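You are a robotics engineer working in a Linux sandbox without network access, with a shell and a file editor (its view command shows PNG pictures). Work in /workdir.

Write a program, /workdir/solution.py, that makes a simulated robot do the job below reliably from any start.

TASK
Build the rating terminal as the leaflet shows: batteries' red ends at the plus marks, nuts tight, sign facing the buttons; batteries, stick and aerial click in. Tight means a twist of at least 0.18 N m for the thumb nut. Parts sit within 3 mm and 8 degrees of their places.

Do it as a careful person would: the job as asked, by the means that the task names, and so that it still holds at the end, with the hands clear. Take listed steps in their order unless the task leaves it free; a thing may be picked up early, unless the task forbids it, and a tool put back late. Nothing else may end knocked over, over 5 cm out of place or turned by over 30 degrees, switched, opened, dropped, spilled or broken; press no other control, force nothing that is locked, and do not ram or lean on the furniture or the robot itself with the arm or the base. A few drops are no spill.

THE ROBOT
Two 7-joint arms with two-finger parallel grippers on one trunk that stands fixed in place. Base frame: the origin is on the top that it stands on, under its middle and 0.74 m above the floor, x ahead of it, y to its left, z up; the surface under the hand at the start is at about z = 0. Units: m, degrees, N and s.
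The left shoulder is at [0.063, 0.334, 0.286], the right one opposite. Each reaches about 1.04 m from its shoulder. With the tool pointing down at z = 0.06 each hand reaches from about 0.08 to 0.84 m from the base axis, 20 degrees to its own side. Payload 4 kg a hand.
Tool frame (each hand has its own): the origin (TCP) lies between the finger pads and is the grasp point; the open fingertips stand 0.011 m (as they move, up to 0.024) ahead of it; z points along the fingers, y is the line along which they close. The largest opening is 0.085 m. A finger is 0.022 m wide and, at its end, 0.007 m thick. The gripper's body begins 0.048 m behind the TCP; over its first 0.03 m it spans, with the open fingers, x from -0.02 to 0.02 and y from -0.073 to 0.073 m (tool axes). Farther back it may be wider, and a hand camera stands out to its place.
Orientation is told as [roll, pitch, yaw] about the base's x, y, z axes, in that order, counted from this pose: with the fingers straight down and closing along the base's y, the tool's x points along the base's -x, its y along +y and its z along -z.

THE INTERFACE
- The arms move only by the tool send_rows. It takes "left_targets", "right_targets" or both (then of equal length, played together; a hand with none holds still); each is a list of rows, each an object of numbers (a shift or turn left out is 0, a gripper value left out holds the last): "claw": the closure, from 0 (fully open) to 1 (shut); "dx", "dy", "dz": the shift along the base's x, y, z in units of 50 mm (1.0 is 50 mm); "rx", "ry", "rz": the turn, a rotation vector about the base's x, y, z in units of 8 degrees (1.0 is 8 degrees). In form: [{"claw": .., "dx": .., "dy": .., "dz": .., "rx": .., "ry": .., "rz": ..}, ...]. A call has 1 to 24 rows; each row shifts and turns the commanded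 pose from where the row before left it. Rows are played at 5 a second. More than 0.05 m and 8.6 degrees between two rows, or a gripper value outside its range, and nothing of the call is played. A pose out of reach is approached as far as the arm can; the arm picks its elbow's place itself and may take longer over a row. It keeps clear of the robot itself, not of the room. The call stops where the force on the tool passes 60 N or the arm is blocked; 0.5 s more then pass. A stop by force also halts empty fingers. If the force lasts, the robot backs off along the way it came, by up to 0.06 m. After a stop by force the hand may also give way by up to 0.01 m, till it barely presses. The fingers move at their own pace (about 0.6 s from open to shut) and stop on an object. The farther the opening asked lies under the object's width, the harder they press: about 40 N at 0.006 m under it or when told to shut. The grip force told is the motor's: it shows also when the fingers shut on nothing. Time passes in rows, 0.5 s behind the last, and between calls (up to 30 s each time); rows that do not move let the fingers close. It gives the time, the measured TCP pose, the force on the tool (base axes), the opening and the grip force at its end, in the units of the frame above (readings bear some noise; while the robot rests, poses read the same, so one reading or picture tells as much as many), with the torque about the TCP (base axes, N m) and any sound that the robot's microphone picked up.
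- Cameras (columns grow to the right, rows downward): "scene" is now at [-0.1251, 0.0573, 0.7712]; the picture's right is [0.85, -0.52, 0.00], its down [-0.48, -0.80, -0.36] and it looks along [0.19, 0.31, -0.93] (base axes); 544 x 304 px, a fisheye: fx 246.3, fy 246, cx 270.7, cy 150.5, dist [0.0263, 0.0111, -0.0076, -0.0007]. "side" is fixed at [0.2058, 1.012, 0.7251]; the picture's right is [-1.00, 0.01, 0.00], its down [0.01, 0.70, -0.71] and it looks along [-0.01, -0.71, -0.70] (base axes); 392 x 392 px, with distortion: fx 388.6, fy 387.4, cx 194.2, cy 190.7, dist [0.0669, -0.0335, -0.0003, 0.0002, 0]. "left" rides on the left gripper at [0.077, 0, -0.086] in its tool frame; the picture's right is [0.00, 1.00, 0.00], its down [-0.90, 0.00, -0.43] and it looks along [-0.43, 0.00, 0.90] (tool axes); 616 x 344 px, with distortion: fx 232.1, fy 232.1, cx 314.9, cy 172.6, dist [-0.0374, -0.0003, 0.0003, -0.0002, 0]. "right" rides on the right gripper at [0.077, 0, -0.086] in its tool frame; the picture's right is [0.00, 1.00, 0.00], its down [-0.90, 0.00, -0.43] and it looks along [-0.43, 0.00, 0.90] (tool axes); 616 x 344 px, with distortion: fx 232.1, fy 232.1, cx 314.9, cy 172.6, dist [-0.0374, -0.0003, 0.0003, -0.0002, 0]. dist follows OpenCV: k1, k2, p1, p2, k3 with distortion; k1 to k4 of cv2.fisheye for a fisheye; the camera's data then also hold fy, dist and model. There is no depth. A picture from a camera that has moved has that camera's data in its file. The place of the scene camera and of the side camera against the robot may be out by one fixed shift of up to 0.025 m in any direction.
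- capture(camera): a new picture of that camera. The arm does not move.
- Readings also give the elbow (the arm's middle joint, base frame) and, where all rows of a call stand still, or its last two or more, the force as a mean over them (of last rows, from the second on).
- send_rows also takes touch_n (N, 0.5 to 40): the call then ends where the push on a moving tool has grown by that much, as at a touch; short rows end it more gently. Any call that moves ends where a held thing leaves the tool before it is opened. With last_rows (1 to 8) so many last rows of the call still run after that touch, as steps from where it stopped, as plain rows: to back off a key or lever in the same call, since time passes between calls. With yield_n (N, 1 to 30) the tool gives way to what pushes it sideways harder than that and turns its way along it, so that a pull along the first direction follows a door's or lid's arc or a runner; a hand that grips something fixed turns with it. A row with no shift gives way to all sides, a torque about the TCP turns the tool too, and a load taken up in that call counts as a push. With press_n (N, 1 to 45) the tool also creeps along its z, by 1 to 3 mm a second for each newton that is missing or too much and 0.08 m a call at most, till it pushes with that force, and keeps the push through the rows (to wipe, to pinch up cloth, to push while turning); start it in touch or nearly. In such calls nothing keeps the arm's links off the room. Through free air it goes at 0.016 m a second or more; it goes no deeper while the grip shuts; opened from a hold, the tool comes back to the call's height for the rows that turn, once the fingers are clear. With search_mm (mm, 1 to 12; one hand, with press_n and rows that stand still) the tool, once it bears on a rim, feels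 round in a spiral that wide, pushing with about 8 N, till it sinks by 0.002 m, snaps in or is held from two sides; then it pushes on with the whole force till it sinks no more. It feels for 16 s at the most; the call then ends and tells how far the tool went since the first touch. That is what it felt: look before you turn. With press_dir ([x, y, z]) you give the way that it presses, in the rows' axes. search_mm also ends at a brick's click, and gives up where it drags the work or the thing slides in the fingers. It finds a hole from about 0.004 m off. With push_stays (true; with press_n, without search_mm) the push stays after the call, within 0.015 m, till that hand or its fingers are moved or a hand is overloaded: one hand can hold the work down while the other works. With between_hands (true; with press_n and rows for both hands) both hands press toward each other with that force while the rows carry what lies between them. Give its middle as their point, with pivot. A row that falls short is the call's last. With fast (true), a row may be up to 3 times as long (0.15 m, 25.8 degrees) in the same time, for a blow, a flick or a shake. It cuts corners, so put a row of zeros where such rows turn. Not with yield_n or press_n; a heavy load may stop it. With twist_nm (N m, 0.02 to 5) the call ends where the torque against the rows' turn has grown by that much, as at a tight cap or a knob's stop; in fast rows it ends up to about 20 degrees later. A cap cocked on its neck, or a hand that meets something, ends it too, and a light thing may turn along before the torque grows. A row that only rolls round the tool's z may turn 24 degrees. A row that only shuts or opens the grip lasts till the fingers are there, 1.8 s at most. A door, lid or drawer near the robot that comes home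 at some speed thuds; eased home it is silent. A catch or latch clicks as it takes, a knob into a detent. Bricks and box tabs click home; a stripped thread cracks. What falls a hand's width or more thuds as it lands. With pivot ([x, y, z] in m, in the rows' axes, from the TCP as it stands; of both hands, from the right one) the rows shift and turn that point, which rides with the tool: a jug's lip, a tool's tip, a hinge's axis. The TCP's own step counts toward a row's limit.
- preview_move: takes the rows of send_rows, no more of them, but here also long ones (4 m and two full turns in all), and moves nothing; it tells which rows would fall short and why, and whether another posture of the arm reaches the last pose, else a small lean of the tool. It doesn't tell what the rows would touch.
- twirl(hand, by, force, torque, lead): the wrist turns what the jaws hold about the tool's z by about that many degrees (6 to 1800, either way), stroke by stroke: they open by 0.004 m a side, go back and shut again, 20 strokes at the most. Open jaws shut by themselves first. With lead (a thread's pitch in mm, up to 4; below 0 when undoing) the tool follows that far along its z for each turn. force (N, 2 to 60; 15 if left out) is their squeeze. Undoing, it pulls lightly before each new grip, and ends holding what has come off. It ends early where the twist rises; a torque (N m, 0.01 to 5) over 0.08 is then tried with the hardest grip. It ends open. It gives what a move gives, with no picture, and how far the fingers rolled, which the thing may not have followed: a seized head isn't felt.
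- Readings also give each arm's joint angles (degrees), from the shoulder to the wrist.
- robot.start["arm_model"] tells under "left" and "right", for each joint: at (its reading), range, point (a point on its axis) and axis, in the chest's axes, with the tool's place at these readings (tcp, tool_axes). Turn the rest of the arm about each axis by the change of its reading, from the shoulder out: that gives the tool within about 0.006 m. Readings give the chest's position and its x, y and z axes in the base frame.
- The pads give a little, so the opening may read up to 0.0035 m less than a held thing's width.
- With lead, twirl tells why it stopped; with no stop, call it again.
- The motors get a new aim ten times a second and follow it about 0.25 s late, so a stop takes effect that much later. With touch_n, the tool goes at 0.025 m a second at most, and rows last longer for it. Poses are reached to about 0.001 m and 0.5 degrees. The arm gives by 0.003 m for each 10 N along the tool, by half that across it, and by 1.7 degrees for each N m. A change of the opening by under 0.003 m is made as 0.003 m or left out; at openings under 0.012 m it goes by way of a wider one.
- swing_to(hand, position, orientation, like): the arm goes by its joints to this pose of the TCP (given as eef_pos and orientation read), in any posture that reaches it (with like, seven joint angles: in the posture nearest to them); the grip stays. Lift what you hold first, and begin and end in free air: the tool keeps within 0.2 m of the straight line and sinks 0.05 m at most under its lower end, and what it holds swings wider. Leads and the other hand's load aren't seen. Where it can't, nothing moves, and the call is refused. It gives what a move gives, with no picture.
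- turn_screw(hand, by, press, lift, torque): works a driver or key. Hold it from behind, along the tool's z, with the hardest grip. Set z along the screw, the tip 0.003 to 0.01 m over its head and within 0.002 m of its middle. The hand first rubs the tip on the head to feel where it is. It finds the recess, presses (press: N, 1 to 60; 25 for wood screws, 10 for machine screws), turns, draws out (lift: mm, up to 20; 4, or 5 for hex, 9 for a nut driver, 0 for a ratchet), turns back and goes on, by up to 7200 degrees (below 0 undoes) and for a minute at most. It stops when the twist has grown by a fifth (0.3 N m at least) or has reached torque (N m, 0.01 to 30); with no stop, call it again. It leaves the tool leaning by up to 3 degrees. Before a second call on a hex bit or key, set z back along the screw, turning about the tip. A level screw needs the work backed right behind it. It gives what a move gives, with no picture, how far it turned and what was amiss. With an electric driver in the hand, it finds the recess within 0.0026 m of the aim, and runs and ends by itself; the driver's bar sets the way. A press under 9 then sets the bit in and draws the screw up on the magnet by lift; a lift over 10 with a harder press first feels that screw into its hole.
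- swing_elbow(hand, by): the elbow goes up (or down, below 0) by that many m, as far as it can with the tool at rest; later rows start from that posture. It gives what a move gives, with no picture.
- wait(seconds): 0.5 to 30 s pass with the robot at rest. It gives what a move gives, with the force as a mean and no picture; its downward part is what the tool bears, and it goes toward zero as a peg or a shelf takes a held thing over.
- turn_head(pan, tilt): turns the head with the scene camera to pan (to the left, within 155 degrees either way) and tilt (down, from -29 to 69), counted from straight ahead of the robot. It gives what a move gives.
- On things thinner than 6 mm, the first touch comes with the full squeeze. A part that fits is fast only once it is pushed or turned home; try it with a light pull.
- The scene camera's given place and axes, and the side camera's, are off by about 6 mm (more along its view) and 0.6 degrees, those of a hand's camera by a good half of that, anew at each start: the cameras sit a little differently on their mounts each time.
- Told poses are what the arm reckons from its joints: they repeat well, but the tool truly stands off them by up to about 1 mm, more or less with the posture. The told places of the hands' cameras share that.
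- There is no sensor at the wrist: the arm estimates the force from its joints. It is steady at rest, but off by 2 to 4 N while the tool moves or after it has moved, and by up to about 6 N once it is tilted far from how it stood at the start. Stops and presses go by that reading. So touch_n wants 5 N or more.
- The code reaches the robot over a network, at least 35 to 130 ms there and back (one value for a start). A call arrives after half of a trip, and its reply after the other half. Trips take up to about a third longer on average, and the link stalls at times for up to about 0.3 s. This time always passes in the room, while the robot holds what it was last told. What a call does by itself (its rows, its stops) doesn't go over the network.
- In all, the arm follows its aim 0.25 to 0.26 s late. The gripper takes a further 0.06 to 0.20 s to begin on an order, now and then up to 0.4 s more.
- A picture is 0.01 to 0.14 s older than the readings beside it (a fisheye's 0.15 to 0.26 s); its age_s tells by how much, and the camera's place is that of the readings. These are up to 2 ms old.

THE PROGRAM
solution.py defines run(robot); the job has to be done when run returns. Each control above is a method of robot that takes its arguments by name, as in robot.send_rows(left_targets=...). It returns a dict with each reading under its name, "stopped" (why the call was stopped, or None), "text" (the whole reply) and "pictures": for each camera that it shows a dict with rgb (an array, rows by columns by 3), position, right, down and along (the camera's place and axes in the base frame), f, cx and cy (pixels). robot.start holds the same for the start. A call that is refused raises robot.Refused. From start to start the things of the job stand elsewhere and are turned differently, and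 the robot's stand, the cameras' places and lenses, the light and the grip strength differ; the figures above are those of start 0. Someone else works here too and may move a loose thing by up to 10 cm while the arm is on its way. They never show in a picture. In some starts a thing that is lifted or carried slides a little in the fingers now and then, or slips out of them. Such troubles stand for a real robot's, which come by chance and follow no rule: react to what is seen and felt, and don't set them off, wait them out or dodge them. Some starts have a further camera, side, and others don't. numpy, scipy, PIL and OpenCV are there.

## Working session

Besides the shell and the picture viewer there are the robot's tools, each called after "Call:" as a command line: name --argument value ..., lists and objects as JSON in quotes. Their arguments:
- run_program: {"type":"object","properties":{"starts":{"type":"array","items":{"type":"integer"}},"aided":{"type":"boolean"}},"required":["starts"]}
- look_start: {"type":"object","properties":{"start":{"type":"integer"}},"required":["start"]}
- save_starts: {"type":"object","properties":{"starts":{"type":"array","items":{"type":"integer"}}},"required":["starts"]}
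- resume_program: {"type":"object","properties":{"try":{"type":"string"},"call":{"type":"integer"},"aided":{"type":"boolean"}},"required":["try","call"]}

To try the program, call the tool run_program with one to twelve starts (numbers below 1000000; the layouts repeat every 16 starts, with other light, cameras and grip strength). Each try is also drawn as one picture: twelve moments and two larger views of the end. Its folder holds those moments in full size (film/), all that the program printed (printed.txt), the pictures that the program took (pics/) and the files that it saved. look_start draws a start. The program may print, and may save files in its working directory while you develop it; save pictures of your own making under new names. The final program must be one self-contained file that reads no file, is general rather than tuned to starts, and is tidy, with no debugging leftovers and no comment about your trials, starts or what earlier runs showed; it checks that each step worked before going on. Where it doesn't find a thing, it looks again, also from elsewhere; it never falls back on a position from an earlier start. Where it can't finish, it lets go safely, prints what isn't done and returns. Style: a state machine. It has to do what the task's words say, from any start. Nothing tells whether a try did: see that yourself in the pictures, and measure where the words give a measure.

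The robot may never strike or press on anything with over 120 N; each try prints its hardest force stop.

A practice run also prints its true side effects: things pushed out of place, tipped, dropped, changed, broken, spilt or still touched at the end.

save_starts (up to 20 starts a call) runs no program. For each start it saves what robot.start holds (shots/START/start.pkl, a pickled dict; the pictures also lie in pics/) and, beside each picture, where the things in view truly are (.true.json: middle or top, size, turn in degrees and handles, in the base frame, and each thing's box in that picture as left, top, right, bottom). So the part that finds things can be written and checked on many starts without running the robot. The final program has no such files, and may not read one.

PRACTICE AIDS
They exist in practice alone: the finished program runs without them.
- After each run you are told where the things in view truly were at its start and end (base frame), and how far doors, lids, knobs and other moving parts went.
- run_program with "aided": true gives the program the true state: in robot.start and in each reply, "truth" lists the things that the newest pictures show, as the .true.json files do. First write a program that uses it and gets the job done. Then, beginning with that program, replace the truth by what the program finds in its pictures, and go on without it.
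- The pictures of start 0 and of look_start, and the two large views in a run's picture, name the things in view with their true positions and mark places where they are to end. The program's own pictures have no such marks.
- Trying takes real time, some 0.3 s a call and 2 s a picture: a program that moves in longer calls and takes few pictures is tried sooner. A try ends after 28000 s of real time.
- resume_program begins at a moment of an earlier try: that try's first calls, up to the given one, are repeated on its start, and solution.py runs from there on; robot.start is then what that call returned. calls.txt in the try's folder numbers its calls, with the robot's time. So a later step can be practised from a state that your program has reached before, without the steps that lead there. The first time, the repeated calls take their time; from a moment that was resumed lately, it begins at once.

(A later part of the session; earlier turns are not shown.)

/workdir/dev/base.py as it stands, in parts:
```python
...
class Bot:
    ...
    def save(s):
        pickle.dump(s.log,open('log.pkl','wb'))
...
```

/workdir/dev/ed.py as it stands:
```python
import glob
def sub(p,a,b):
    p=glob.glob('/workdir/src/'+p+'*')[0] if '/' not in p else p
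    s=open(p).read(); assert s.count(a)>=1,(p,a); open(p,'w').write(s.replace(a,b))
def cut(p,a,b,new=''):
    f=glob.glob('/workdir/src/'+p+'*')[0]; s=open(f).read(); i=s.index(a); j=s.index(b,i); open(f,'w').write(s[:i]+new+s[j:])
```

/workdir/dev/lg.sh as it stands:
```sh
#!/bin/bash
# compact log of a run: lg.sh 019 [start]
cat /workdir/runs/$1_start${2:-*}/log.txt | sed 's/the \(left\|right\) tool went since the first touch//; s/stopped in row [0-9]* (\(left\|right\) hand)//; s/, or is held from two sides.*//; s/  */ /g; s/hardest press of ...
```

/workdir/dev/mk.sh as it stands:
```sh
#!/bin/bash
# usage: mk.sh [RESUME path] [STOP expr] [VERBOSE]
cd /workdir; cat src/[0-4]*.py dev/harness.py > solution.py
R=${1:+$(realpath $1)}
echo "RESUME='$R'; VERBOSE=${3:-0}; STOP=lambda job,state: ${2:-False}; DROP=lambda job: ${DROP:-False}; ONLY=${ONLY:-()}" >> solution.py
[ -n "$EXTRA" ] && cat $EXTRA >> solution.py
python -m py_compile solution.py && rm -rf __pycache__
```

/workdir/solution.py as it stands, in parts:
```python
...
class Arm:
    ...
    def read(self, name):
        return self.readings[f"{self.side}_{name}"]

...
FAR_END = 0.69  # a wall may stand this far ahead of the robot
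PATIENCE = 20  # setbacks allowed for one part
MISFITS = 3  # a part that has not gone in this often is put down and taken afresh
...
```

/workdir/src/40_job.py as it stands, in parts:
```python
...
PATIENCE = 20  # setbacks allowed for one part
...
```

```bash
cd /workdir; W=230 bash dev/lg.sh 067 172 | grep -v "swing [lr]" | head -120
```

```text
[343 t=449.0] seek yellow button 
 cpu 5
[349 t=454.8] approach yellow button 
 #358 preview(1) (row 3: the arm would meet the other arm; short by 0.01 m and 0.0 degrees; no clear postur [61.3, 40.9, -18.6, 83.8, 11.0, 43.1, 8.5]
 noway right 13 ways [0.22 0.25 0.14] 270 -> [0.14 0.25 0.09] 270 [ 0.55 43. 22.38 7.3 0.52 33.92 12.69 5.09] [ 61. 41. -19. 84. 11. 43. 8.]
 !! SETBACK the right arm has no way there
[361 t=471.7] recover 
[364 t=478.7] examine 
 cpu 5
[372 t=488.9] approach yellow button 
 noway right 13 ways [0.21 0.25 0.14] -90 -> [0.13 0.25 0.09] -90 [ 0.55 43.24 20.06 5.18 0.52 34.43 10.14 2.63] [68. 40. -9. 83. 3. 43. 14.]
 !! SETBACK the right arm has no way there
[380 t=497.7] recover 
[383 t=504.9] examine 
 cpu 6
[390 t=514.9] approach yellow button 
 cpu 10
[397 t=526.4] pick [136.7 255.33 15.03] tip27 
 move right seat cost 30.4 tilt 25,45 open 40,34 [ 0.65 59.31 108.45 53.63]
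 #403 541.0 r 1  z 52.6 F [0.2, 1.0, 15.2] w 0.0 27.4
 !! SETBACK the yellow button is not in the hand
[404 t=541.0] recover 
 #408 544.9 r wait seconds: 1 z 53.0 F [-0.3, 0.9, 4.6] w 0.0 26.9
[410 t=547.5] seek yellow button 
 cpu 8
[446 t=581.0] approach yellow button 
 cpu 9
[459 t=605.9] pick [124.32 250.17 15.93] tip103 
 move right STAGE [132.75 104.64 18.74] cost 12.2 tilt 34,34 open 46,46 [ 0.41 40.58 -33.89 59.08]
 noway right 0 ways [0.15 0.25 0.09] 120 -> [0.1 0.24 0.09] 63 [ 0.61 64.93 -125.61 16.96 0.48 37.28 92.47 58.27] [ 76. 51. 4. 68. -21. 65. -123.]
 !! SETBACK the right arm has no way there
[460 t=614.6] recover 
[463 t=627.9] examine 
[470 t=636.7] approach yellow button 
 cpu 8
[481 t=652.0] pick [123.3 249.54 16.5 ] tip104 
 move right STAGE [132.75 104.64 18.74] cost 10.7 tilt 31,34 open 46,46 [ 0.41 40.58 146.11 59.08]
 #488 665.7 r 1  z 35.3 F [1.0, 1.4, 2.9] w 0.0346 36.7
 fit#489 held q=0.48 d [ 1.4 -0.1 0. ] [-0.5 0. 2. ]
 fit#489 held q=0.48 d [ 1.2 -0.2 0.5] [-1.6 -0. 1.4]
 fit#492 held q=0.59 d [0.3 0.1 0.8] [-0.1 2.6 0.2]
 fit#492 held q=0.73 d [0.6 0.9 0.7] [0.1 3.4 1.3]
[495 t=681.1] set_down 
 fit#496 held q=0.70 d [ 0.5 -0.4 0.9] [-1.1 2.2 4.5]
 #498 685.9 r 24 touch_n: 6 z 37.3 F [1.1, 0.0, 0.8] w 0.0327 36.4 : TOUCH
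 #499 686.9 r 2 press_n: 5 z 37.3 F [-0.1, -0.9, 5.1] w 0.0327 36.4
[502 t=690.7] approach yellow button 
 cpu 6
[518 t=712.2] pick [494.58 110.31 15.78] tip102 
 move right STAGE [484.64 124.75 18.74] cost 7.3 tilt 33,34 open 46,46 [ 0.7 88.14 52.72 28.56]
 #526 727.3 r 1  z 33.2 F [1.9, 0.3, -0.7] w 0.0346 36.7
 fit#527 held q=0.91 d [0.4 0. 0. ] [ 0. -0. 0.2]
 fit#530 held q=0.90 d [0.2 0.1 0.2] [-0. 0.1 -0.2]
[532 t=731.3] set_down 
 fit#533 held q=0.93 d [ 0. -0. -0.1] [0. 0. 0.]
 #535 736.5 r 24 touch_n: 6 z 32.6 F [2.3, -1.3, 0.9] w 0.0346 36.3 : TOUCH
 #536 737.5 r 2 press_n: 5 z 32.6 F [1.8, -1.6, 4.2] w 0.0346 37.0
[539 t=741.0] approach yellow button 
[546 t=752.0] pick [492.64 111.83 15.96] tip100 
 move right seat cost 27.6 tilt 55,45 open 40,40 [ 0.54 28.16 60.45 87.56]
 noway right 6 ways [0.48 0.13 0.08] 121 -> [0.5 0.09 0.08] -58 [ 0.7 92.14 -124.57 28.86 0.61 75.18 131.78 56.48] [ 77. 77. 63. 39. -28. 92. -103.]
 #551 767.8 r 7  z 271.2 F [2.7, 1.4, 0.8] w 0.0399 0.0 right hand out of reach, approached as far as the arm can: row 7 (row 7: joint 6 at its end (1 is at the shoulder); short by 0.01 m and 0.0 degrees)
 REFUSED swing_to it found no way there; nothing moved
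 !! SETBACK it found no way there; nothing moved
 cpu 6
[552 t=767.8] recover 
[552 t=767.8] approach yellow button 
 noway right 13 ways [0.48 0.13 0.28] 121 -> [0.44 0.05 0.12] -58 [ 0.74 123.47 -104.41 35.32 0.53 71.79 139.56 57.4 ] [ 64. 67. 37. 8. -1. 119. -104.]
 cpu 9
[558 t=783.0] pick [492.99 110.84 15.88] tip102 
 move right STAGE [ 311.25 -132.64 18.74] cost 8.4 tilt 33,34 open 46,46 [ 0.3 35.19 7.83 71.83]
 #566 796.7 r 1  z 33.1 F [1.8, 1.1, -0.4] w 0.0346 36.8
 fit#567 held q=0.91 d [1.1 0. 0. ] [0. 0. 0.1]
 fit#570 held q=0.93 d [0.2 0. 0.2] [-0. 0.2 -0.1]
[572 t=801.1] set_down 
 fit#573 held q=0.93 d [ 0. -0. -0.1] [0. 0.1 0. ]
 #575 806.5 r 24 touch_n: 6 z 33.1 F [3.4, -0.6, -0.1] w 0.0346 37.2 : TOUCH
 #576 807.5 r 2 press_n: 5 z 33.0 F [3.1, -0.9, 5.2] w 0.0346 36.1
[580 t=812.1] approach yellow button 
[589 t=820.4] pick [492.45 112.07 15.8 ] tip102 
 move right seat cost 17.7 tilt 57,45 open 40,40 [ 0.54 28.16 60.45 87.56]
 #595 828.1 r 1  z 24.4 F [0.2, 0.0, 4.4] w 0.0274 36.9
 fit#596 held q=0.72 d [-0.2 0.1 -0. ] [ 0.1 -0.3 -0.6]
 fit#599 held q=0.93 d [ 0. 0. -0.2] [ 0. -0.5 -0. ]
 fit#603 held q=0.56 d [0.2 0.1 0.2] [ 0.1 1.5 -0.2]
 fit#603 held q=0.55 d [ 0.5 -0. 0.3] [ 0.4 3. -0.4]
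 fit#603 guide q=0.75 d [ 1.9 -0.8 -0.3] [-0. -0.1 -0.3]
 #605 844.7 r 5 touch_n: 9 z 69.9 F [1.7, 0.6, 1.4] w 0.0274 36.8
 fit#606 guide q=0.69 d [-0.1 -0.1 -0.3] [-0. -0.1 -0. ]
 #608 846.8 r 2 touch_n: 9 z 63.8 F [-0.4, 0.0, 1.7] w 0.0274 37.1
[608 t=846.8] insert short 10.4
 #609 849.8 r 10 touch_n: 6 z 53.1 F [0.6, 0.3, 3.4] w 0.0274 37.1 : TOUCH
[609 t=849.8] release short -0.3
 fit#612 guide q=0.80 d [-0.6 0.5 -0.1] [ 0. -0.1 0.1]
 fit#612 seat q=0.76 d [ 0.5 0.1 -0.5] [-1.7 -2. -0. ]
```

```bash
cd /workdir; python - <<'E'
exec(open('dev/ed.py').read())
sub('40',"PATIENCE = 20 ","PATIENCE = 30 ")
E
bash dev/mk.sh; tail -1 solution.py; cat dev/sb2.py
```

```text
RESUME=''; VERBOSE=0; STOP=lambda job,state: False; DROP=lambda job: False; ONLY=()
import sys,glob,re
for d in sorted(glob.glob(f'runs/{sys.argv[1]}_*')):
    part=''; out=[]; stages={}
    for l in open(d+'/log.txt'):
        m=re.match(r'\[(\d+) t=([\d.]+)\] (\w+) ?(.*)',l)
        if m:
            n=m[1]
            if m[3] in('approach','seek'): part=m[4].strip()
            if m[3] in('set_down','draw_out','push_home','examine'): out.append(f'{m[3]}({part})@{n}')
        if 'SETBACK' in l: out.append(f'!{l.split("SETBACK")[1].strip()[:60]}@{n}')
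    print(d[5:],'|',' ; '.join(out))
```

Call:
run_program --starts '[175,176,177,178,179,180,181,182,183,184,185,186]'

```text
start 175: the program ran to its end; ended at 1268 s after 705 calls; force stops 0; side effects: none; picture: runs/068_start175/film.png
truly, at the start (base frame, m): terminal case middle [0.273, 0.259, 0.022], turned -86.0 degrees; switch board middle [0.383, 0.571, 0.02], turned -95.0 degrees; face plate middle [0.231, 0.583, 0.024], turned 85.0 degrees; one-star button middle [0.094, -0.006, 0.015], turned -46.0 degrees; two-star button middle [0.232, 0.062, 0.02], turned -91.0 degrees; three-star button middle [0.113, -0.105, 0.015], turned -22.0 degrees; four-star button middle [0.053, 0.117, 0.015], turned -28.0 degrees; five-star button middle [0.231, -0.038, 0.02], turned -91.0 degrees; counter sign middle [0.396, -0.039, 0.05], turned -91.0 degrees; battery middle [0.147, 0.14, 0.007], turned -147.0 degrees; battery middle [0.393, 0.233, 0.007], turned -17.0 degrees; battery middle [0.39, 0.175, 0.007], turned -49.0 degrees; thumb nut middle [0.34, 0.006, 0.019], turned -91.0 degrees; thumb nut middle [0.339, -0.084, 0.019], turned -91.0 degrees; memory stick middle [0.387, 0.051, 0.025], turned -91.0 degrees; aerial middle [0.386, -0.129, 0.052], turned -91.0 degrees
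truly, at the end (base frame, m): terminal case middle [0.272, 0.26, 0.022], turned -86.0 degrees; switch board middle [0.239, 0.258, 0.018], turned -86.0 degrees; face plate middle [0.272, 0.26, 0.04], turned -86.0 degrees; one-star button middle [0.233, 0.342, 0.032], turned 142.0 degrees; two-star button middle [0.236, 0.3, 0.032], turned -72.0 degrees; three-star button middle [0.239, 0.258, 0.032], turned -19.0 degrees; four-star button middle [0.241, 0.216, 0.032], turned 20.0 degrees; five-star button middle [0.244, 0.174, 0.032], turned -87.0 degrees; counter sign middle [0.318, 0.263, 0.074], turned -87.0 degrees; battery middle [0.308, 0.262, 0.019], turned -85.0 degrees; battery middle [0.304, 0.329, 0.019], turned -86.0 degrees; battery middle [0.313, 0.196, 0.019], turned -85.0 degrees; thumb nut middle [0.316, 0.15, 0.041], turned -95.0 degrees; thumb nut middle [0.301, 0.375, 0.041], turned -95.0 degrees; memory stick middle [0.314, 0.331, 0.06], turned -87.0 degrees; aerial middle [0.322, 0.196, 0.078], turned -58.0 degrees
The terminal is built.
fitted 15 time 1268.0

start 176: the program ran to its end; ended at 1269 s after 681 calls; force stops 0; side effects: none; picture: runs/068_start176/film.png
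truly, at the start (base frame, m): terminal case middle [0.303, 0.271, 0.022], turned -71.0 degrees; switch board middle [0.373, 0.578, 0.02], turned -92.0 degrees; face plate middle [0.183, 0.601, 0.024], turned -153.0 degrees; one-star button middle [0.114, -0.076, 0.015], turned -27.0 degrees; two-star button middle [0.145, 0.187, 0.015], turned 175.0 degrees; three-star button middle [0.215, -0.125, 0.02], turned -90.0 degrees; four-star button middle [0.087, 0.032, 0.015], turned 72.0 degrees; five-star button middle [0.215, -0.025, 0.02], turned -90.0 degrees; counter sign middle [0.38, -0.025, 0.05], turned -90.0 degrees; battery middle [0.138, 0.246, 0.007], turned -24.0 degrees; battery middle [0.397, 0.06, 0.019], turned 97.0 degrees; battery middle [0.194, -0.188, 0.007], turned -90.0 degrees; thumb nut middle [0.281, 0.02, 0.019], turned -9.0 degrees; thumb nut middle [0.296, -0.053, 0.019], turned -127.0 degrees; memory stick middle [0.37, 0.065, 0.025], turned -90.0 degrees; aerial middle [0.37, -0.115, 0.052], turned -90.0 degrees
truly, at the end (base frame, m): terminal case middle [0.303, 0.274, 0.022], turned -72.0 degrees; switch board middle [0.271, 0.263, 0.018], turned -72.0 degrees; face plate middle [0.303, 0.275, 0.04], turned -72.0 degrees; one-star button middle [0.244, 0.343, 0.032], turned 52.0 degrees; two-star button middle [0.257, 0.303, 0.032], turned -179.0 degrees; three-star button middle [0.271, 0.263, 0.032], turned -14.0 degrees; four-star button middle [0.284, 0.224, 0.032], turned 104.0 degrees; five-star button middle [0.297, 0.184, 0.032], turned -85.0 degrees; counter sign middle [0.347, 0.289, 0.074], turned -72.0 degrees; battery middle [0.316, 0.349, 0.019], turned -71.0 degrees; battery middle [0.358, 0.222, 0.019], turned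 -73.0 degrees; battery middle [0.337, 0.285, 0.019], turned -71.0 degrees; thumb nut middle [0.373, 0.178, 0.041], turned 10.0 degrees; thumb nut middle [0.301, 0.393, 0.041], turned -154.0 degrees; memory stick middle [0.326, 0.354, 0.06], turned -72.0 degrees; aerial middle [0.368, 0.226, 0.078], turned -59.0 degrees
The terminal is built.
fitted 15 time 1269.0

start 177: the program ran to its end; ended at 1184 s after 676 calls; force stops 0; side effects: none; picture: runs/068_start177/film.png
truly, at the start (base frame, m): terminal case middle [0.245, 0.266, 0.022], turned -88.0 degrees; switch board middle [0.308, 0.558, 0.02], turned -116.0 degrees; face plate middle [0.203, 0.642, 0.024], turned -112.0 degrees; one-star button middle [0.083, -0.002, 0.015], turned 107.0 degrees; two-star button middle [0.226, 0.083, 0.02], turned -93.0 degrees; three-star button middle [0.101, -0.161, 0.015], turned -85.0 degrees; four-star button middle [0.224, 0.033, 0.02], turned -93.0 degrees; five-star button middle [0.222, -0.017, 0.02], turned -93.0 degrees; counter sign middle [0.386, -0.024, 0.05], turned -93.0 degrees; battery middle [0.122, 0.116, 0.007], turned -52.0 degrees; battery middle [0.455, -0.046, 0.007], turned 30.0 degrees; battery middle [0.345, 0.069, 0.019], turned -97.0 degrees; thumb nut middle [0.296, 0.056, 0.019], turned -142.0 degrees; thumb nut middle [0.232, -0.11, 0.019], turned -101.0 degrees; memory stick middle [0.381, 0.066, 0.025], turned -93.0 degrees; aerial middle [0.372, -0.114, 0.052], turned -93.0 degrees
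truly, at the end (base frame, m): terminal case middle [0.252, 0.263, 0.022], turned -95.0 degrees; switch board middle [0.218, 0.266, 0.018], turned -95.0 degrees; face plate middle [0.252, 0.263, 0.04], turned -95.0 degrees; one-star button middle [0.225, 0.349, 0.032], turned 58.0 degrees; two-star button middle [0.221, 0.308, 0.032], turned -82.0 degrees; three-star button middle [0.218, 0.266, 0.032], turned 135.0 degrees; four-star button middle [0.215, 0.224, 0.032], turned -82.0 degrees; five-star button middle [0.211, 0.182, 0.032], turned -83.0 degrees; counter sign middle [0.299, 0.258, 0.073], turned -95.0 degrees; battery middle [0.288, 0.26, 0.019], turned -96.0 degrees; battery middle [0.282, 0.193, 0.019], turned -94.0 degrees; battery middle [0.293, 0.327, 0.019], turned -96.0 degrees; thumb nut middle [0.278, 0.148, 0.041], turned 171.0 degrees; thumb nut middle [0.298, 0.373, 0.041], turned 1.0 degrees; memory stick middle [0.304, 0.326, 0.06], turned -96.0 degrees; aerial middle [0.291, 0.192, 0.078], turned -53.0 degrees
The terminal is built.
fitted 15 time 1184.1

start 178: the program ran to its end; ended at 1208 s after 657 calls; force stops 0; side effects: none; picture: runs/068_start178/film.png
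truly, at the start (base frame, m): terminal case middle [0.253, 0.193, 0.022], turned 11.0 degrees; switch board middle [0.356, 0.427, 0.02], turned -75.0 degrees; face plate middle [0.227, 0.464, 0.023], turned 107.0 degrees; one-star button middle [0.169, -0.078, 0.015], turned 69.0 degrees; two-star button middle [0.236, -0.061, 0.02], turned -90.0 degrees; three-star button middle [0.196, -0.251, 0.015], turned 166.0 degrees; four-star button middle [0.236, -0.111, 0.02], turned -90.0 degrees; five-star button middle [0.236, -0.161, 0.02], turned -90.0 degrees; counter sign middle [0.401, -0.16, 0.05], turned -90.0 degrees; battery middle [0.128, -0.029, 0.007], turned 24.0 degrees; battery middle [0.117, -0.225, 0.007], turned 34.0 degrees; battery middle [0.353, -0.317, 0.007], turned -18.0 degrees; thumb nut middle [0.344, -0.116, 0.019], turned -90.0 degrees; thumb nut middle [0.305, -0.231, 0.019], turned 25.0 degrees; memory stick middle [0.391, -0.071, 0.025], turned -90.0 degrees; aerial middle [0.391, -0.251, 0.052], turned -90.0 degrees
truly, at the end (base frame, m): terminal case middle [0.251, 0.182, 0.022], turned 20.0 degrees; switch board middle [0.262, 0.15, 0.018], turned -160.0 degrees; face plate middle [0.25, 0.181, 0.04], turned 20.0 degrees; one-star button middle [0.183, 0.121, 0.032], turned 75.0 degrees; two-star button middle [0.223, 0.136, 0.032], turned -83.0 degrees; three-star button middle [0.262, 0.15, 0.032], turned 163.0 degrees; four-star button middle [0.301, 0.164, 0.032], turned -41.0 degrees; five-star button middle [0.341, 0.178, 0.032], turned -26.0 degrees; counter sign middle [0.234, 0.226, 0.074], turned 20.0 degrees; battery middle [0.239, 0.215, 0.019], turned 20.0 degrees; battery middle [0.301, 0.238, 0.019], turned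 19.0 degrees; battery middle [0.176, 0.192, 0.019], turned 21.0 degrees; thumb nut middle [0.132, 0.177, 0.041], turned -36.0 degrees; thumb nut middle [0.345, 0.254, 0.041], turned 122.0 degrees; memory stick middle [0.171, 0.2, 0.061], turned 21.0 degrees; aerial middle [0.297, 0.248, 0.078], turned -38.0 degrees
The terminal is built.
fitted 15 time 1208.0

start 179: the program ran to its end; ended at 1344 s after 769 calls; force stops 0; side effects: none; picture: runs/068_start179/film.png
truly, at the start (base frame, m): terminal case middle [0.242, 0.405, 0.022], turned -100.0 degrees; switch board middle [0.396, 0.703, 0.02], turned -89.0 degrees; face plate middle [0.209, 0.749, 0.025], turned -172.0 degrees; one-star button middle [0.215, 0.025, 0.02], turned -90.0 degrees; two-star button middle [0.107, 0.253, 0.015], turned 16.0 degrees; three-star button middle [0.088, -0.053, 0.015], turned -139.0 degrees; four-star button middle [0.215, 0.125, 0.02], turned -90.0 degrees; five-star button middle [0.025, 0.151, 0.015], turned 33.0 degrees; counter sign middle [0.38, 0.075, 0.05], turned -90.0 degrees; battery middle [0.412, 0.267, 0.007], turned -108.0 degrees; battery middle [0.368, 0.337, 0.007], turned -83.0 degrees; battery middle [0.452, 0.032, 0.007], turned -25.0 degrees; thumb nut middle [0.323, 0.12, 0.019], turned -90.0 degrees; thumb nut middle [0.326, -0.021, 0.019], turned -106.0 degrees; memory stick middle [0.37, 0.165, 0.025], turned -90.0 degrees; aerial middle [0.37, -0.015, 0.052], turned -90.0 degrees
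truly, at the end (base frame, m): terminal case middle [0.242, 0.404, 0.022], turned -100.0 degrees; switch board middle [0.209, 0.41, 0.018], turned -100.0 degrees; face plate middle [0.242, 0.404, 0.04], turned -100.0 degrees; one-star button middle [0.224, 0.493, 0.032], turned 20.0 degrees; two-star button middle [0.216, 0.452, 0.032], turned 111.0 degrees; three-star button middle [0.209, 0.41, 0.032], turned -15.0 degrees; four-star button middle [0.201, 0.369, 0.032], turned -115.0 degrees; five-star button middle [0.194, 0.328, 0.032], turned 38.0 degrees; counter sign middle [0.288, 0.396, 0.074], turned -100.0 degrees; battery middle [0.266, 0.332, 0.019], turned -102.0 degrees; battery middle [0.278, 0.398, 0.019], turned -100.0 degrees; battery middle [0.29, 0.463, 0.019], turned -101.0 degrees; thumb nut middle [0.258, 0.286, 0.041], turned -59.0 degrees; thumb nut middle [0.298, 0.509, 0.041], turned -43.0 degrees; memory stick middle [0.299, 0.463, 0.06], turned -100.0 degrees; aerial middle [0.275, 0.33, 0.078], turned -160.0 degrees
The terminal is built.
fitted 15 time 1344.3

start 180: the program ran to its end; ended at 1205 s after 648 calls; force stops 0; side effects: none; picture: runs/068_start180/film.png
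truly, at the start (base frame, m): terminal case middle [0.305, 0.256, 0.022], turned -91.0 degrees; switch board middle [0.361, 0.526, 0.02], turned -87.0 degrees; face plate middle [0.207, 0.604, 0.022], turned 115.0 degrees; one-star button middle [0.042, 0.072, 0.015], turned -180.0 degrees; two-star button middle [0.105, 0.058, 0.015], turned -18.0 degrees; three-star button middle [0.131, -0.147, 0.015], turned 149.0 degrees; four-star button middle [0.215, 0.025, 0.02], turned -90.0 degrees; five-star button middle [0.215, -0.025, 0.02], turned -90.0 degrees; counter sign middle [0.38, -0.025, 0.05], turned -90.0 degrees; battery middle [0.129, 0.229, 0.007], turned 129.0 degrees; battery middle [0.321, -0.211, 0.007], turned 94.0 degrees; battery middle [0.275, 0.052, 0.019], turned 173.0 degrees; thumb nut middle [0.334, 0.05, 0.019], turned 5.0 degrees; thumb nut middle [0.333, -0.108, 0.019], turned 16.0 degrees; memory stick middle [0.37, 0.065, 0.025], turned -90.0 degrees; aerial middle [0.37, -0.115, 0.052], turned -90.0 degrees
truly, at the end (base frame, m): terminal case middle [0.305, 0.255, 0.022], turned -91.0 degrees; switch board middle [0.271, 0.255, 0.018], turned -91.0 degrees; face plate middle [0.305, 0.255, 0.04], turned -91.0 degrees; one-star button middle [0.273, 0.339, 0.032], turned -91.0 degrees; two-star button middle [0.271, 0.297, 0.032], turned -35.0 degrees; three-star button middle [0.271, 0.256, 0.032], turned 177.0 degrees; four-star button middle [0.27, 0.214, 0.032], turned -91.0 degrees; five-star button middle [0.269, 0.171, 0.032], turned -91.0 degrees; counter sign middle [0.351, 0.254, 0.073], turned -91.0 degrees; battery middle [0.34, 0.187, 0.019], turned -92.0 degrees; battery middle [0.341, 0.254, 0.019], turned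 -92.0 degrees; battery middle [0.342, 0.321, 0.019], turned -92.0 degrees; thumb nut middle [0.339, 0.141, 0.041], turned -22.0 degrees; thumb nut middle [0.343, 0.367, 0.041], turned 44.0 degrees; memory stick middle [0.352, 0.32, 0.06], turned -92.0 degrees; aerial middle [0.35, 0.187, 0.078], turned -61.0 degrees
The terminal is built.
fitted 15 time 1205.0

start 181: the program ran to its end; ended at 1362 s after 775 calls; force stops 0; side effects: none; picture: runs/068_start181/film.png
truly, at the start (base frame, m): terminal case middle [0.32, 0.218, 0.022], turned 73.0 degrees; switch board middle [0.348, 0.581, 0.02], turned -76.0 degrees; face plate middle [0.224, 0.551, 0.024], turned -76.0 degrees; one-star button middle [0.215, -0.125, 0.02], turned -90.0 degrees; two-star button middle [0.121, 0.106, 0.015], turned 30.0 degrees; three-star button middle [0.287, -0.288, 0.015], turned -73.0 degrees; four-star button middle [0.173, -0.033, 0.015], turned 96.0 degrees; five-star button middle [0.126, -0.088, 0.015], turned 70.0 degrees; counter sign middle [0.38, -0.075, 0.05], turned -90.0 degrees; battery middle [0.123, -0.212, 0.007], turned 158.0 degrees; battery middle [0.302, 0.021, 0.019], turned 41.0 degrees; battery middle [0.455, -0.143, 0.007], turned 129.0 degrees; thumb nut middle [0.346, -0.056, 0.019], turned 29.0 degrees; thumb nut middle [0.291, -0.222, 0.007], turned -170.0 degrees; memory stick middle [0.37, 0.015, 0.025], turned -90.0 degrees; aerial middle [0.37, -0.165, 0.052], turned -90.0 degrees
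truly, at the end (base frame, m): terminal case middle [0.319, 0.222, 0.022], turned 73.0 degrees; switch board middle [0.352, 0.212, 0.018], turned -107.0 degrees; face plate middle [0.32, 0.222, 0.04], turned 73.0 degrees; one-star button middle [0.327, 0.132, 0.032], turned -46.0 degrees; two-star button middle [0.339, 0.172, 0.032], turned 13.0 degrees; three-star button middle [0.352, 0.212, 0.032], turned 45.0 degrees; four-star button middle [0.364, 0.251, 0.032], turned 39.0 degrees; five-star button middle [0.377, 0.292, 0.032], turned -172.0 degrees; counter sign middle [0.277, 0.236, 0.074], turned 73.0 degrees; battery middle [0.284, 0.233, 0.019], turned 73.0 degrees; battery middle [0.265, 0.169, 0.02], turned 73.0 degrees; battery middle [0.304, 0.297, 0.019], turned 73.0 degrees; thumb nut middle [0.251, 0.125, 0.041], turned -33.0 degrees; thumb nut middle [0.318, 0.34, 0.041], turned -179.0 degrees; memory stick middle [0.256, 0.172, 0.06], turned 75.0 degrees; aerial middle [0.295, 0.3, 0.078], turned -48.0 degrees
The terminal is built.
fitted 15 time 1361.9

start 182: the program ran to its end; ended at 1398 s after 744 calls; force stops 0; side effects: none; picture: runs/068_start182/film.png
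truly, at the start (base frame, m): terminal case middle [0.302, 0.067, 0.022], turned 100.0 degrees; switch board middle [0.449, 0.42, 0.02], turned -79.0 degrees; face plate middle [0.267, 0.409, 0.024], turned 180.0 degrees; one-star button middle [0.215, -0.275, 0.02], turned -90.0 degrees; two-star button middle [0.137, 0.013, 0.015], turned -168.0 degrees; three-star button middle [0.046, -0.171, 0.015], turned 70.0 degrees; four-star button middle [0.176, -0.174, 0.015], turned -146.0 degrees; five-star button middle [0.107, -0.162, 0.015], turned -179.0 degrees; counter sign middle [0.38, -0.225, 0.05], turned -90.0 degrees; battery middle [0.3, -0.217, 0.019], turned 179.0 degrees; battery middle [0.316, -0.394, 0.007], turned 1.0 degrees; battery middle [0.444, -0.234, 0.007], turned -124.0 degrees; thumb nut middle [0.271, -0.12, 0.019], turned -106.0 degrees; thumb nut middle [0.315, -0.279, 0.019], turned 135.0 degrees; memory stick middle [0.37, -0.135, 0.025], turned -90.0 degrees; aerial middle [0.37, -0.315, 0.052], turned -90.0 degrees
truly, at the end (base frame, m): terminal case middle [0.302, 0.066, 0.022], turned 100.0 degrees; switch board middle [0.336, 0.072, 0.018], turned -80.0 degrees; face plate middle [0.302, 0.066, 0.04], turned 101.0 degrees; one-star button middle [0.352, -0.01, 0.032], turned -64.0 degrees; two-star button middle [0.344, 0.031, 0.032], turned -173.0 degrees; three-star button middle [0.336, 0.072, 0.032], turned 111.0 degrees; four-star button middle [0.329, 0.113, 0.032], turned 0.0 degrees; five-star button middle [0.321, 0.155, 0.032], turned -154.0 degrees; counter sign middle [0.257, 0.057, 0.074], turned 101.0 degrees; battery middle [0.279, -0.006, 0.019], turned 100.0 degrees; battery middle [0.267, 0.06, 0.019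], turned 100.0 degrees; battery middle [0.254, 0.125, 0.019], turned 100.0 degrees; thumb nut middle [0.246, 0.171, 0.041], turned -158.0 degrees; thumb nut middle [0.287, -0.052, 0.041], turned 158.0 degrees; memory stick middle [0.269, -0.008, 0.06], turned 102.0 degrees; aerial middle [0.244, 0.123, 0.078], turned -19.0 degrees
The terminal is built.
fitted 15 time 1397.6

start 183: the program ran to its end; ended at 1320 s after 758 calls; force stops 0; side effects: none; picture: runs/068_start183/film.png
truly, at the start (base frame, m): terminal case middle [0.275, 0.289, 0.022], turned 0.0 degrees; switch board middle [0.325, 0.546, 0.02], turned -112.0 degrees; face plate middle [0.208, 0.594, 0.024], turned -112.0 degrees; one-star button middle [0.102, -0.066, 0.015], turned -143.0 degrees; two-star button middle [0.267, 0.084, 0.015], turned 73.0 degrees; three-star button middle [0.091, -0.162, 0.015], turned -67.0 degrees; four-star button middle [0.054, 0.119, 0.015], turned 106.0 degrees; five-star button middle [0.221, -0.054, 0.02], turned -91.0 degrees; counter sign middle [0.386, -0.055, 0.05], turned -91.0 degrees; battery middle [0.236, -0.201, 0.007], turned -6.0 degrees; battery middle [0.455, -0.134, 0.007], turned 93.0 degrees; battery middle [0.481, -0.064, 0.007], turned 105.0 degrees; thumb nut middle [0.33, -0.01, 0.019], turned -91.0 degrees; thumb nut middle [0.356, -0.092, 0.019], turned -15.0 degrees; memory stick middle [0.377, 0.035, 0.025], turned -91.0 degrees; aerial middle [0.376, -0.145, 0.052], turned -91.0 degrees
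truly, at the end (base frame, m): terminal case middle [0.315, 0.247, 0.022], turned -24.0 degrees; switch board middle [0.301, 0.216, 0.018], turned 156.0 degrees; face plate middle [0.316, 0.247, 0.04], turned -24.0 degrees; one-star button middle [0.224, 0.25, 0.032], turned 178.0 degrees; two-star button middle [0.263, 0.233, 0.032], turned 9.0 degrees; three-star button middle [0.301, 0.217, 0.032], turned -50.0 degrees; four-star button middle [0.34, 0.2, 0.032], turned -54.0 degrees; five-star button middle [0.378, 0.183, 0.032], turned -69.0 degrees; counter sign middle [0.334, 0.289, 0.074], turned -24.0 degrees; battery middle [0.268, 0.307, 0.019], turned -24.0 degrees; battery middle [0.33, 0.28, 0.019], turned -24.0 degrees; battery middle [0.391, 0.253, 0.019], turned -23.0 degrees; thumb nut middle [0.433, 0.235, 0.041], turned -108.0 degrees; thumb nut middle [0.226, 0.326, 0.041], turned 169.0 degrees; memory stick middle [0.272, 0.316, 0.06], turned -24.0 degrees; aerial middle [0.396, 0.262, 0.078], turned -70.0 degrees
The terminal is built.
fitted 15 time 1320.2

start 184: the program ran to its end; ended at 1203 s after 655 calls; force stops 0; side effects: none; picture: runs/068_start184/film.png
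truly, at the start (base frame, m): terminal case middle [0.245, 0.167, 0.022], turned -94.0 degrees; switch board middle [0.348, 0.507, 0.02], turned -86.0 degrees; face plate middle [0.174, 0.565, 0.023], turned 121.0 degrees; one-star button middle [0.202, -0.244, 0.015], turned 13.0 degrees; two-star button middle [0.102, -0.009, 0.015], turned 130.0 degrees; three-star button middle [0.354, -0.305, 0.015], turned -130.0 degrees; four-star button middle [0.23, -0.078, 0.02], turned -86.0 degrees; five-star button middle [0.07, -0.111, 0.015], turned -94.0 degrees; counter sign middle [0.398, -0.116, 0.05], turned -86.0 degrees; battery middle [0.245, -0.017, 0.019], turned -172.0 degrees; battery middle [0.124, 0.037, 0.007], turned 24.0 degrees; battery middle [0.466, -0.184, 0.007], turned -101.0 degrees; thumb nut middle [0.338, -0.075, 0.019], turned -86.0 degrees; thumb nut middle [0.37, -0.156, 0.019], turned -164.0 degrees; memory stick middle [0.382, -0.027, 0.025], turned -86.0 degrees; aerial middle [0.394, -0.207, 0.052], turned -86.0 degrees
truly, at the end (base frame, m): terminal case middle [0.245, 0.167, 0.022], turned -94.0 degrees; switch board middle [0.211, 0.169, 0.018], turned -94.0 degrees; face plate middle [0.245, 0.167, 0.04], turned -94.0 degrees; one-star button middle [0.217, 0.253, 0.032], turned -9.0 degrees; two-star button middle [0.214, 0.211, 0.032], turned -174.0 degrees; three-star button middle [0.211, 0.169, 0.032], turned -74.0 degrees; four-star button middle [0.208, 0.127, 0.032], turned -75.0 degrees; five-star button middle [0.205, 0.085, 0.032], turned -68.0 degrees; counter sign middle [0.29, 0.163, 0.073], turned -94.0 degrees; battery middle [0.286, 0.231, 0.019], turned -95.0 degrees; battery middle [0.281, 0.164,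 0.019], turned -93.0 degrees; battery middle [0.276, 0.098, 0.019], turned -94.0 degrees; thumb nut middle [0.289, 0.277, 0.041], turned -86.0 degrees; thumb nut middle [0.273, 0.052, 0.041], turned -128.0 degrees; memory stick middle [0.295, 0.231, 0.06], turned -93.0 degrees; aerial middle [0.286, 0.097, 0.078], turned -45.0 degrees
The terminal is built.
fitted 15 time 1202.6

start 185: the program ran to its end; ended at 1228 s after 666 calls; force stops 0; side effects: none; picture: runs/068_start185/film.png
truly, at the start (base frame, m): terminal case middle [0.293, 0.235, 0.022], turned 85.0 degrees; switch board middle [0.345, 0.547, 0.02], turned -78.0 degrees; face plate middle [0.163, 0.565, 0.025], turned -169.0 degrees; one-star button middle [0.132, -0.146, 0.016], turned -33.0 degrees; two-star button middle [0.134, 0.033, 0.016], turned 163.0 degrees; three-star button middle [0.386, -0.266, 0.015], turned 64.0 degrees; four-star button middle [0.169, -0.025, 0.02], turned -91.0 degrees; five-star button middle [0.168, -0.075, 0.02], turned -91.0 degrees; counter sign middle [0.333, -0.077, 0.05], turned -91.0 degrees; battery middle [0.198, -0.243, 0.007], turned -153.0 degrees; battery middle [0.257, -0.187, 0.019], turned 174.0 degrees; battery middle [0.169, 0.142, 0.007], turned -20.0 degrees; thumb nut middle [0.277, -0.031, 0.019], turned -91.0 degrees; thumb nut middle [0.276, -0.121, 0.019], turned -91.0 degrees; memory stick middle [0.325, 0.013, 0.025], turned -91.0 degrees; aerial middle [0.322, -0.167, 0.052], turned -91.0 degrees
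truly, at the end (base frame, m): terminal case middle [0.291, 0.226, 0.022], turned 97.0 degrees; switch board middle [0.325, 0.23, 0.018], turned -83.0 degrees; face plate middle [0.292, 0.226, 0.04], turned 97.0 degrees; one-star button middle [0.334, 0.146, 0.032], turned 127.0 degrees; two-star button middle [0.33, 0.188, 0.032], turned 112.0 degrees; three-star button middle [0.325, 0.23, 0.032], turned 130.0 degrees; four-star button middle [0.32, 0.271, 0.032], turned -69.0 degrees; five-star button middle [0.316, 0.313, 0.032], turned 36.0 degrees; counter sign middle [0.246, 0.221, 0.074], turned 97.0 degrees; battery middle [0.248, 0.288, 0.019], turned 96.0 degrees; battery middle [0.263, 0.155, 0.019], turned 96.0 degrees; battery middle [0.255, 0.222, 0.019], turned 95.0 degrees; thumb nut middle [0.242, 0.334, 0.041], turned 67.0 degrees; thumb nut middle [0.268, 0.109, 0.041], turned -112.0 degrees; memory stick middle [0.254, 0.155, 0.06], turned 96.0 degrees; aerial middle [0.238, 0.287, 0.078], turned -54.0 degrees
The terminal is built.
fitted 15 time 1227.9

start 186: the program ran to its end; ended at 1223 s after 676 calls; force stops 0; side effects: none; picture: runs/068_start186/film.png
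truly, at the start (base frame, m): terminal case middle [0.227, 0.257, 0.022], turned 91.0 degrees; switch board middle [0.391, 0.559, 0.02], turned -91.0 degrees; face plate middle [0.201, 0.577, 0.024], turned -4.0 degrees; one-star button middle [0.084, -0.132, 0.015], turned -138.0 degrees; two-star button middle [0.153, 0.065, 0.02], turned -87.0 degrees; three-star button middle [0.096, -0.22, 0.015], turned -17.0 degrees; four-star button middle [0.155, 0.015, 0.02], turned -87.0 degrees; five-star button middle [0.158, -0.035, 0.02], turned -87.0 degrees; counter sign middle [0.323, -0.026, 0.05], turned -87.0 degrees; battery middle [0.274, -0.252, 0.007], turned -175.0 degrees; battery middle [0.07, -0.045, 0.007], turned 81.0 degrees; battery middle [0.271, -0.143, 0.019], turned 45.0 degrees; thumb nut middle [0.261, 0.049, 0.019], turned 58.0 degrees; thumb nut middle [0.259, -0.045, 0.019], turned 63.0 degrees; memory stick middle [0.308, 0.063, 0.025], turned -87.0 degrees; aerial middle [0.318, -0.117, 0.052], turned -87.0 degrees
truly, at the end (base frame, m): terminal case middle [0.279, 0.287, 0.022], turned 67.0 degrees; switch board middle [0.309, 0.273, 0.018], turned -113.0 degrees; face plate middle [0.278, 0.287, 0.04], turned 67.0 degrees; one-star button middle [0.276, 0.196, 0.032], turned -125.0 degrees; two-star button middle [0.293, 0.235, 0.032], turned -109.0 degrees; three-star button middle [0.309, 0.274, 0.032], turned -85.0 degrees; four-star button middle [0.326, 0.312, 0.032], turned -110.0 degrees; five-star button middle [0.342, 0.351, 0.032], turned -54.0 degrees; counter sign middle [0.235, 0.306, 0.074], turned 67.0 degrees; battery middle [0.245, 0.301, 0.019], turned 67.0 degrees; battery middle [0.272, 0.362, 0.019], turned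 66.0 degrees; battery middle [0.219, 0.239, 0.02], turned 66.0 degrees; thumb nut middle [0.29, 0.405, 0.041], turned 50.0 degrees; thumb nut middle [0.201, 0.197, 0.041], turned 46.0 degrees; memory stick middle [0.21, 0.243, 0.06], turned 66.0 degrees; aerial middle [0.263, 0.366, 0.078], turned -176.0 degrees
The terminal is built.
fitted 15 time 1222.8
```

```bash
cd /workdir; python dev/sb2.py 068
```

```text
068_start175 | !the right arm has no way there@351 ; examine(teal button)@355
068_start176 | !the right arm has no way there@89 ; examine(battery)@100
068_start177 | !the battery is no longer where it was@121
068_start178 | 
068_start179 | !stopped in row 6 (right hand): the arm was blocked (upper ar@2 ; !stopped in row 6 (right hand): the held thing left the tool;@487 ; set_down(thumb nut)@536 ; set_down(thumb nut)@586
068_start180 | 
068_start181 | !the battery did not go in@114 ; !the battery did not go in@143 ; !the battery is not in the hand@197 ; set_down(thumb nut)@594
068_start182 | !the battery is not in the hand@99 ; !the left arm has no way there@358 ; examine(yellow button)@375
068_start183 | !no grasp takes the teal button further@326 ; examine(teal button)@327 ; set_down(face plate)@433 ; set_down(thumb nut)@519
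068_start184 | 
068_start185 | 
068_start186 | 
```

```bash
cd /workdir; head -8 runs/068_start179/log.txt | cut -c1-900; head -6 runs/068_start179/elbow.txt; grep -l "blocked" runs/0[456]*/log.txt; grep -h "hardest press" runs/0[456]*/log.txt | cut -c1-50 | wc -l; grep -l "hardest press" runs/0[456]*/log.txt
```

```text
[0 t=0.0] rise   
[2 t=2.3] survey   
   #9 swing r [ 77.  19.  22.  87.   3.  69. -58.] [-1. -0. -1. -0.  0. -0. -0.] [ 0.1 -0.3  0.3]
   #10 swing r [ 68.  19.   8.  86.   8.  69. -63.] [-1. -0. -1.  0.  0. -0. -0.] [-0.  -0.2  0.1]
   #17 swing r [ 43.  -0.  -2. 110.  10.  63. -49.] [17. -0. 17.  0.  0.  0. -0.] [ 0.3  0.1 -0.1]
   #18 swing r [ 30.   0. -15. 109.  10.  63. -49.] [30. -1. 30.  1.  0.  0. -0.] [ 0.3  0.1 -0.1]
   #20 25.3 r 7 {} z 294.8 F [-0.3, -0.3, 0.3] w 0.0851 0.1 the right upper arm leant on something, up to 67 N hardest press of base, trunk or arm so far: 67 N stopped in row 6 (right hand): the arm was blocked (upper arm on something outside); the commanded pose is now the measured one
  !! SETBACK stopped in row 6 (right hand): the arm was blocked (upper arm on something outside); the commanded pose is now the measured one
1 send_rows ('l', [0.1909, 0.386, 0.6819], [-20.7, 19.4, 24.1, 78.0, -7.8, 84.2, -135.6]) ('r', [0.175, -0.218, 0.6749], [46.2, 22.4, -0.1, 86.3, -0.1, 71.3, 133.8])
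2 send_rows ('l', [0.1909, 0.386, 0.6819], [-20.7, 19.4, 24.1, 78.0, -7.9, 84.2, -135.6]) ('r', [0.165, -0.2302, 0.681], [45.6, 20.1, -1.0, 75.6, 0.3, 84.2, 133.5])
4 send_rows ('l', [0.1001, 0.385, 0.7011], [-49.0, 9.1, 15.2, 92.5, -2.6, 78.8, 4.4]) ('r', [0.165, -0.2302, 0.681], [45.6, 20.2, -1.0, 75.5, 0.3, 84.2, 133.5])
5 send_rows ('l', [0.1009, 0.385, 0.7009], [-48.9, 9.1, 15.2, 92.4, -2.5, 78.8, 4.2]) ('r', [0.165, -0.2302, 0.681], [45.6, 20.2, -1.0, 75.5, 0.3, 84.2, 133.5])
7 send_rows ('l', [0.1009, 0.385, 0.7009], [-48.9, 9.1, 15.2, 92.4, -2.5, 78.8, 4.2]) ('r', [0.082, -0.1851, 0.6802], [83.6, 19.9, 30.8, 87.1, -0.4, 68.4, -54.9])
9 swing_to ('l', [0.1009, 0.385, 0.7009], [-48.9, 9.1, 15.2, 92.4, -2.5, 78.8, 4.2]) ('r', [0.0979, -0.195, 0.683], [76.4, 19.2, 20.4, 86.6, 3.7, 68.8, -58.6])
runs/068_start179/log.txt
493
runs/068_start179/log.txt
```

```bash
cd /workdir; ls runs/068_start179/film runs/068_start179/pics | head -24; python - <<'E'
from PIL import Image
import glob
fs=sorted(glob.glob('runs/068_start179/pics/000_*.png')); print(fs)
ims=[Image.open(f).convert('RGB') for f in fs]
W=sum(i.width for i in ims[:2]); S=Image.new('RGB',(1240,760))
for k,i in enumerate(ims): S.paste(i,((k%2)*620,(k//2)*360))
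S.save('v/a.png')
E
```

```text
runs/068_start179/film:
00_0s.png
01_34s.png
02_72s.png
03_115s.png
04_192s.png
05_266s.png
06_368s.png
07_516s.png
08_822s.png
09_962s.png
10_1174s.png
11_1344s.png

runs/068_start179/pics:
000_left.json
000_left.png
000_right.json
000_right.png
000_scene.json
000_scene.png
000_side.json
000_side.png
010_right.json
['runs/068_start179/pics/000_left.png', 'runs/068_start179/pics/000_right.png', 'runs/068_start179/pics/000_scene.png', 'runs/068_start179/pics/000_side.png']
```

```bash
cd /workdir; sed -n 6,22p runs/068_start179/elbow.txt | sed "s/('l'.*('r'/('r'/"; sed -n 8,22p runs/068_start179/log.txt | cut -c1-200; sed -n 1,26p runs/068_start179/calls.txt | tr '\n' ';'; grep -n "^WALL\|^TRUNK" -A3 src/15_models.py; grep -n "leant\|hardest press of base" runs/0[456]*/log.txt | grep -v "so far: 0 N" | cut -d: -f1 | sort | uniq -c
```

```text
9 swing_to ('r', [0.0979, -0.195, 0.683], [76.4, 19.2, 20.4, 86.6, 3.7, 68.8, -58.6])
10 swing_to ('r', [0.1178, -0.2059, 0.6838], [67.2, 18.8, 7.3, 86.3, 8.6, 69.2, -63.0])
12 send_rows ('r', [0.0699, -0.3103, 0.706], [77.3, 2.9, 1.2, 106.3, 12.6, 68.2, -80.5])
15 send_rows ('r', [0.063, -0.3361, 0.707], [60.1, -0.7, 14.8, 109.9, 9.7, 62.6, -49.2])
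17 swing_to ('r', [0.063, -0.3361, 0.707], [60.1, -0.7, 14.8, 109.9, 9.8, 62.6, -49.3])
18 swing_to ('r', [0.063, -0.3361, 0.707], [60.1, -0.7, 14.8, 109.9, 9.8, 62.6, -49.3])
20 send_rows ('r', [0.0327, -0.371, 0.704], [49.9, -7.0, 25.4, 116.0, 9.3, 60.7, -27.6])
21 send_rows ('r', [0.0327, -0.371, 0.704], [49.9, -7.0, 25.4, 116.0, 9.3, 60.7, -27.8])
23 send_rows ('r', [0.102, -0.2409, 0.6949], [67.7, 13.4, 8.3, 93.7, 8.1, 65.4, -51.4])
26 send_rows ('r', [0.0749, -0.3029, 0.705], [70.9, 4.2, 3.4, 104.9, 9.4, 62.2, -47.9])
29 send_rows ('r', [0.046, -0.3661, 0.705], [61.2, -5.4, 9.0, 114.4, 13.4, 67.1, -74.8])
31 swing_to ('r', [0.039, -0.36, 0.7048], [46.2, -4.9, -4.4, 113.9, 11.9, 66.8, -72.8])
32 swing_to ('r', [0.0309, -0.3541, 0.7048], [31.6, -4.8, -17.7, 113.5, 10.7, 66.5, -71.0])
34 send_rows ('r', [-0.0171, -0.361, 0.6979], [18.3, -11.6, 13.6, 119.0, 6.7, 61.3, -18.3])
37 send_rows ('r', [0.1549, -0.3129, 0.695], [13.3, 12.9, 22.6, 88.3, -4.8, 79.9, 19.9])
38 send_rows ('r', [0.1552, -0.3139, 0.6948], [13.3, 12.9, 22.6, 88.3, -4.8, 79.9, 19.9])
40 send_rows ('r', [0.1552, -0.3139, 0.6948], [13.3, 12.9, 22.6, 88.3, -4.8, 79.9, 19.9])
  !! SETBACK stopped in row 6 (right hand): the arm was blocked (upper arm on something outside); the commanded pose is now the measured one
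[20 t=25.3] recover   
[20 t=25.3] survey   
   #21 26.1 r 1 {} z 294.7 F [-0.6, -0.3, 0.5] w 0.0851 0.1 the right upper arm leant on something, up to 24 N hardest press of base, trunk or arm so far: 67 N
   #23 28.5 r 8 {} z 300.7 F [-0.4, -0.9, -0.3] w 0.0851 0.0 the right upper arm leant on something, up to 7 N hardest press of base, trunk or arm so far: 67 N
   #26 30.0 r 3 {} z 300.4 F [-0.3, 0.1, 0.1] w 0.0851 0.1 hardest press of base, trunk or arm so far: 67 N
   #29 32.0 r 6 {} z 299.6 F [-0.6, -0.9, 1.0] w 0.0851 0.0 hardest press of base, trunk or arm so far: 67 N
   #31 33.9 r swing_to {'hand': 'right', 'position': [0.2848887784218455, -0.14599180541686152, 0.2997660493510212], 'orientation': [0.0, 11.999999999988008, 162.35597437829088], 'like': [43.450653081
   #32 35.3 r swing_to {'hand': 'right', 'position': [0.2848887784218455, -0.14599180541686152, 0.2997660493510212], 'orientation': [0.0, 11.999999999988008, 162.35597437829088], 'like': [30.201770740
   #34 37.3 r 6 {} z 299.8 F [-0.5, -0.6, -0.3] w 0.0851 0.0 hardest press of base, trunk or arm so far: 67 N
   #37 39.1 r 4 {} z 329.6 F [-1.3, 0.0, 0.7] w 0.0851 0.2 hardest press of base, trunk or arm so far: 67 N
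   #38 39.9 l 1 {} z 330.2 F [0.5, 0.4, 0.1] w 0.0851 0.1 hardest press of base, trunk or arm so far: 67 N
   #40 42.0 l 7 {} z 299.8 F [-0.5, -1.4, -0.9] w 0.0851 0.1 hardest press of base, trunk or arm so far: 67 N
   #43 44.3 l 6 {} z 300.1 F [-0.1, -1.1, -0.1] w 0.0851 0.0 hardest press of base, trunk or arm so far: 67 N
   #46 46.5 l 6 {} z 300.4 F [0.5, -0.2, -0.1] w 0.0851 0.0 hardest press of base, trunk or arm so far: 67 N
1 1.3 s send_rows;2 2.3 s send_rows;3 2.4 s preview_move;4 6.2 s send_rows;5 7.0 s send_rows;6 7.1 s preview_move;7 12.6 s send_rows;8 12.7 s capture;9 14.2 s swing_to;10 15.6 s swing_to;11 15.6 s preview_move;12 17.2 s send_rows;13 17.5 s capture;14 17.7 s preview_move;15 19.5 s send_rows;16 19.5 s capture;17 21.4 s swing_to;18 23.6 s swing_to;19 23.7 s preview_move;20 25.3 s send_rows;21 26.1 s send_rows;22 26.2 s preview_move;23 28.5 s send_rows;24 28.6 s capture;25 28.8 s preview_move;26 30.0 s send_rows;79:WALL = Shape([box(0, -500, 3000, 1000, -500, 1500, UNSEEN, None)])
80-PLATE_REST = Shape([box(0, 100, 136, 276, -100, 100, UNSEEN, None)])  # in the frame of the board that lies on it
81-FOOTPRINT = np.concatenate([points for points, _ in box(0, 0, 270, 140, 0, 7, UNSEEN, "top").outline(10 * MM)])
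82:TRUNK = Shape([rod(0, 0, 51, 0, 50, UNSEEN, None), rod(0, 0, 44, 50, 88, UNSEEN, None), box(-21, 0, 158, 56, 86, 109, UNSEEN, None),
83-               box(-25, 0, 85, 34, 109, 400, UNSEEN, None), box(-90, 0, 140, 150, 400, 850, UNSEEN, None)]
84-              + [rod(60, side * 330, 48, 0, 340, UNSEEN, None) for side in SIDES])
85-
    493 runs/068_start179/log.txt
```

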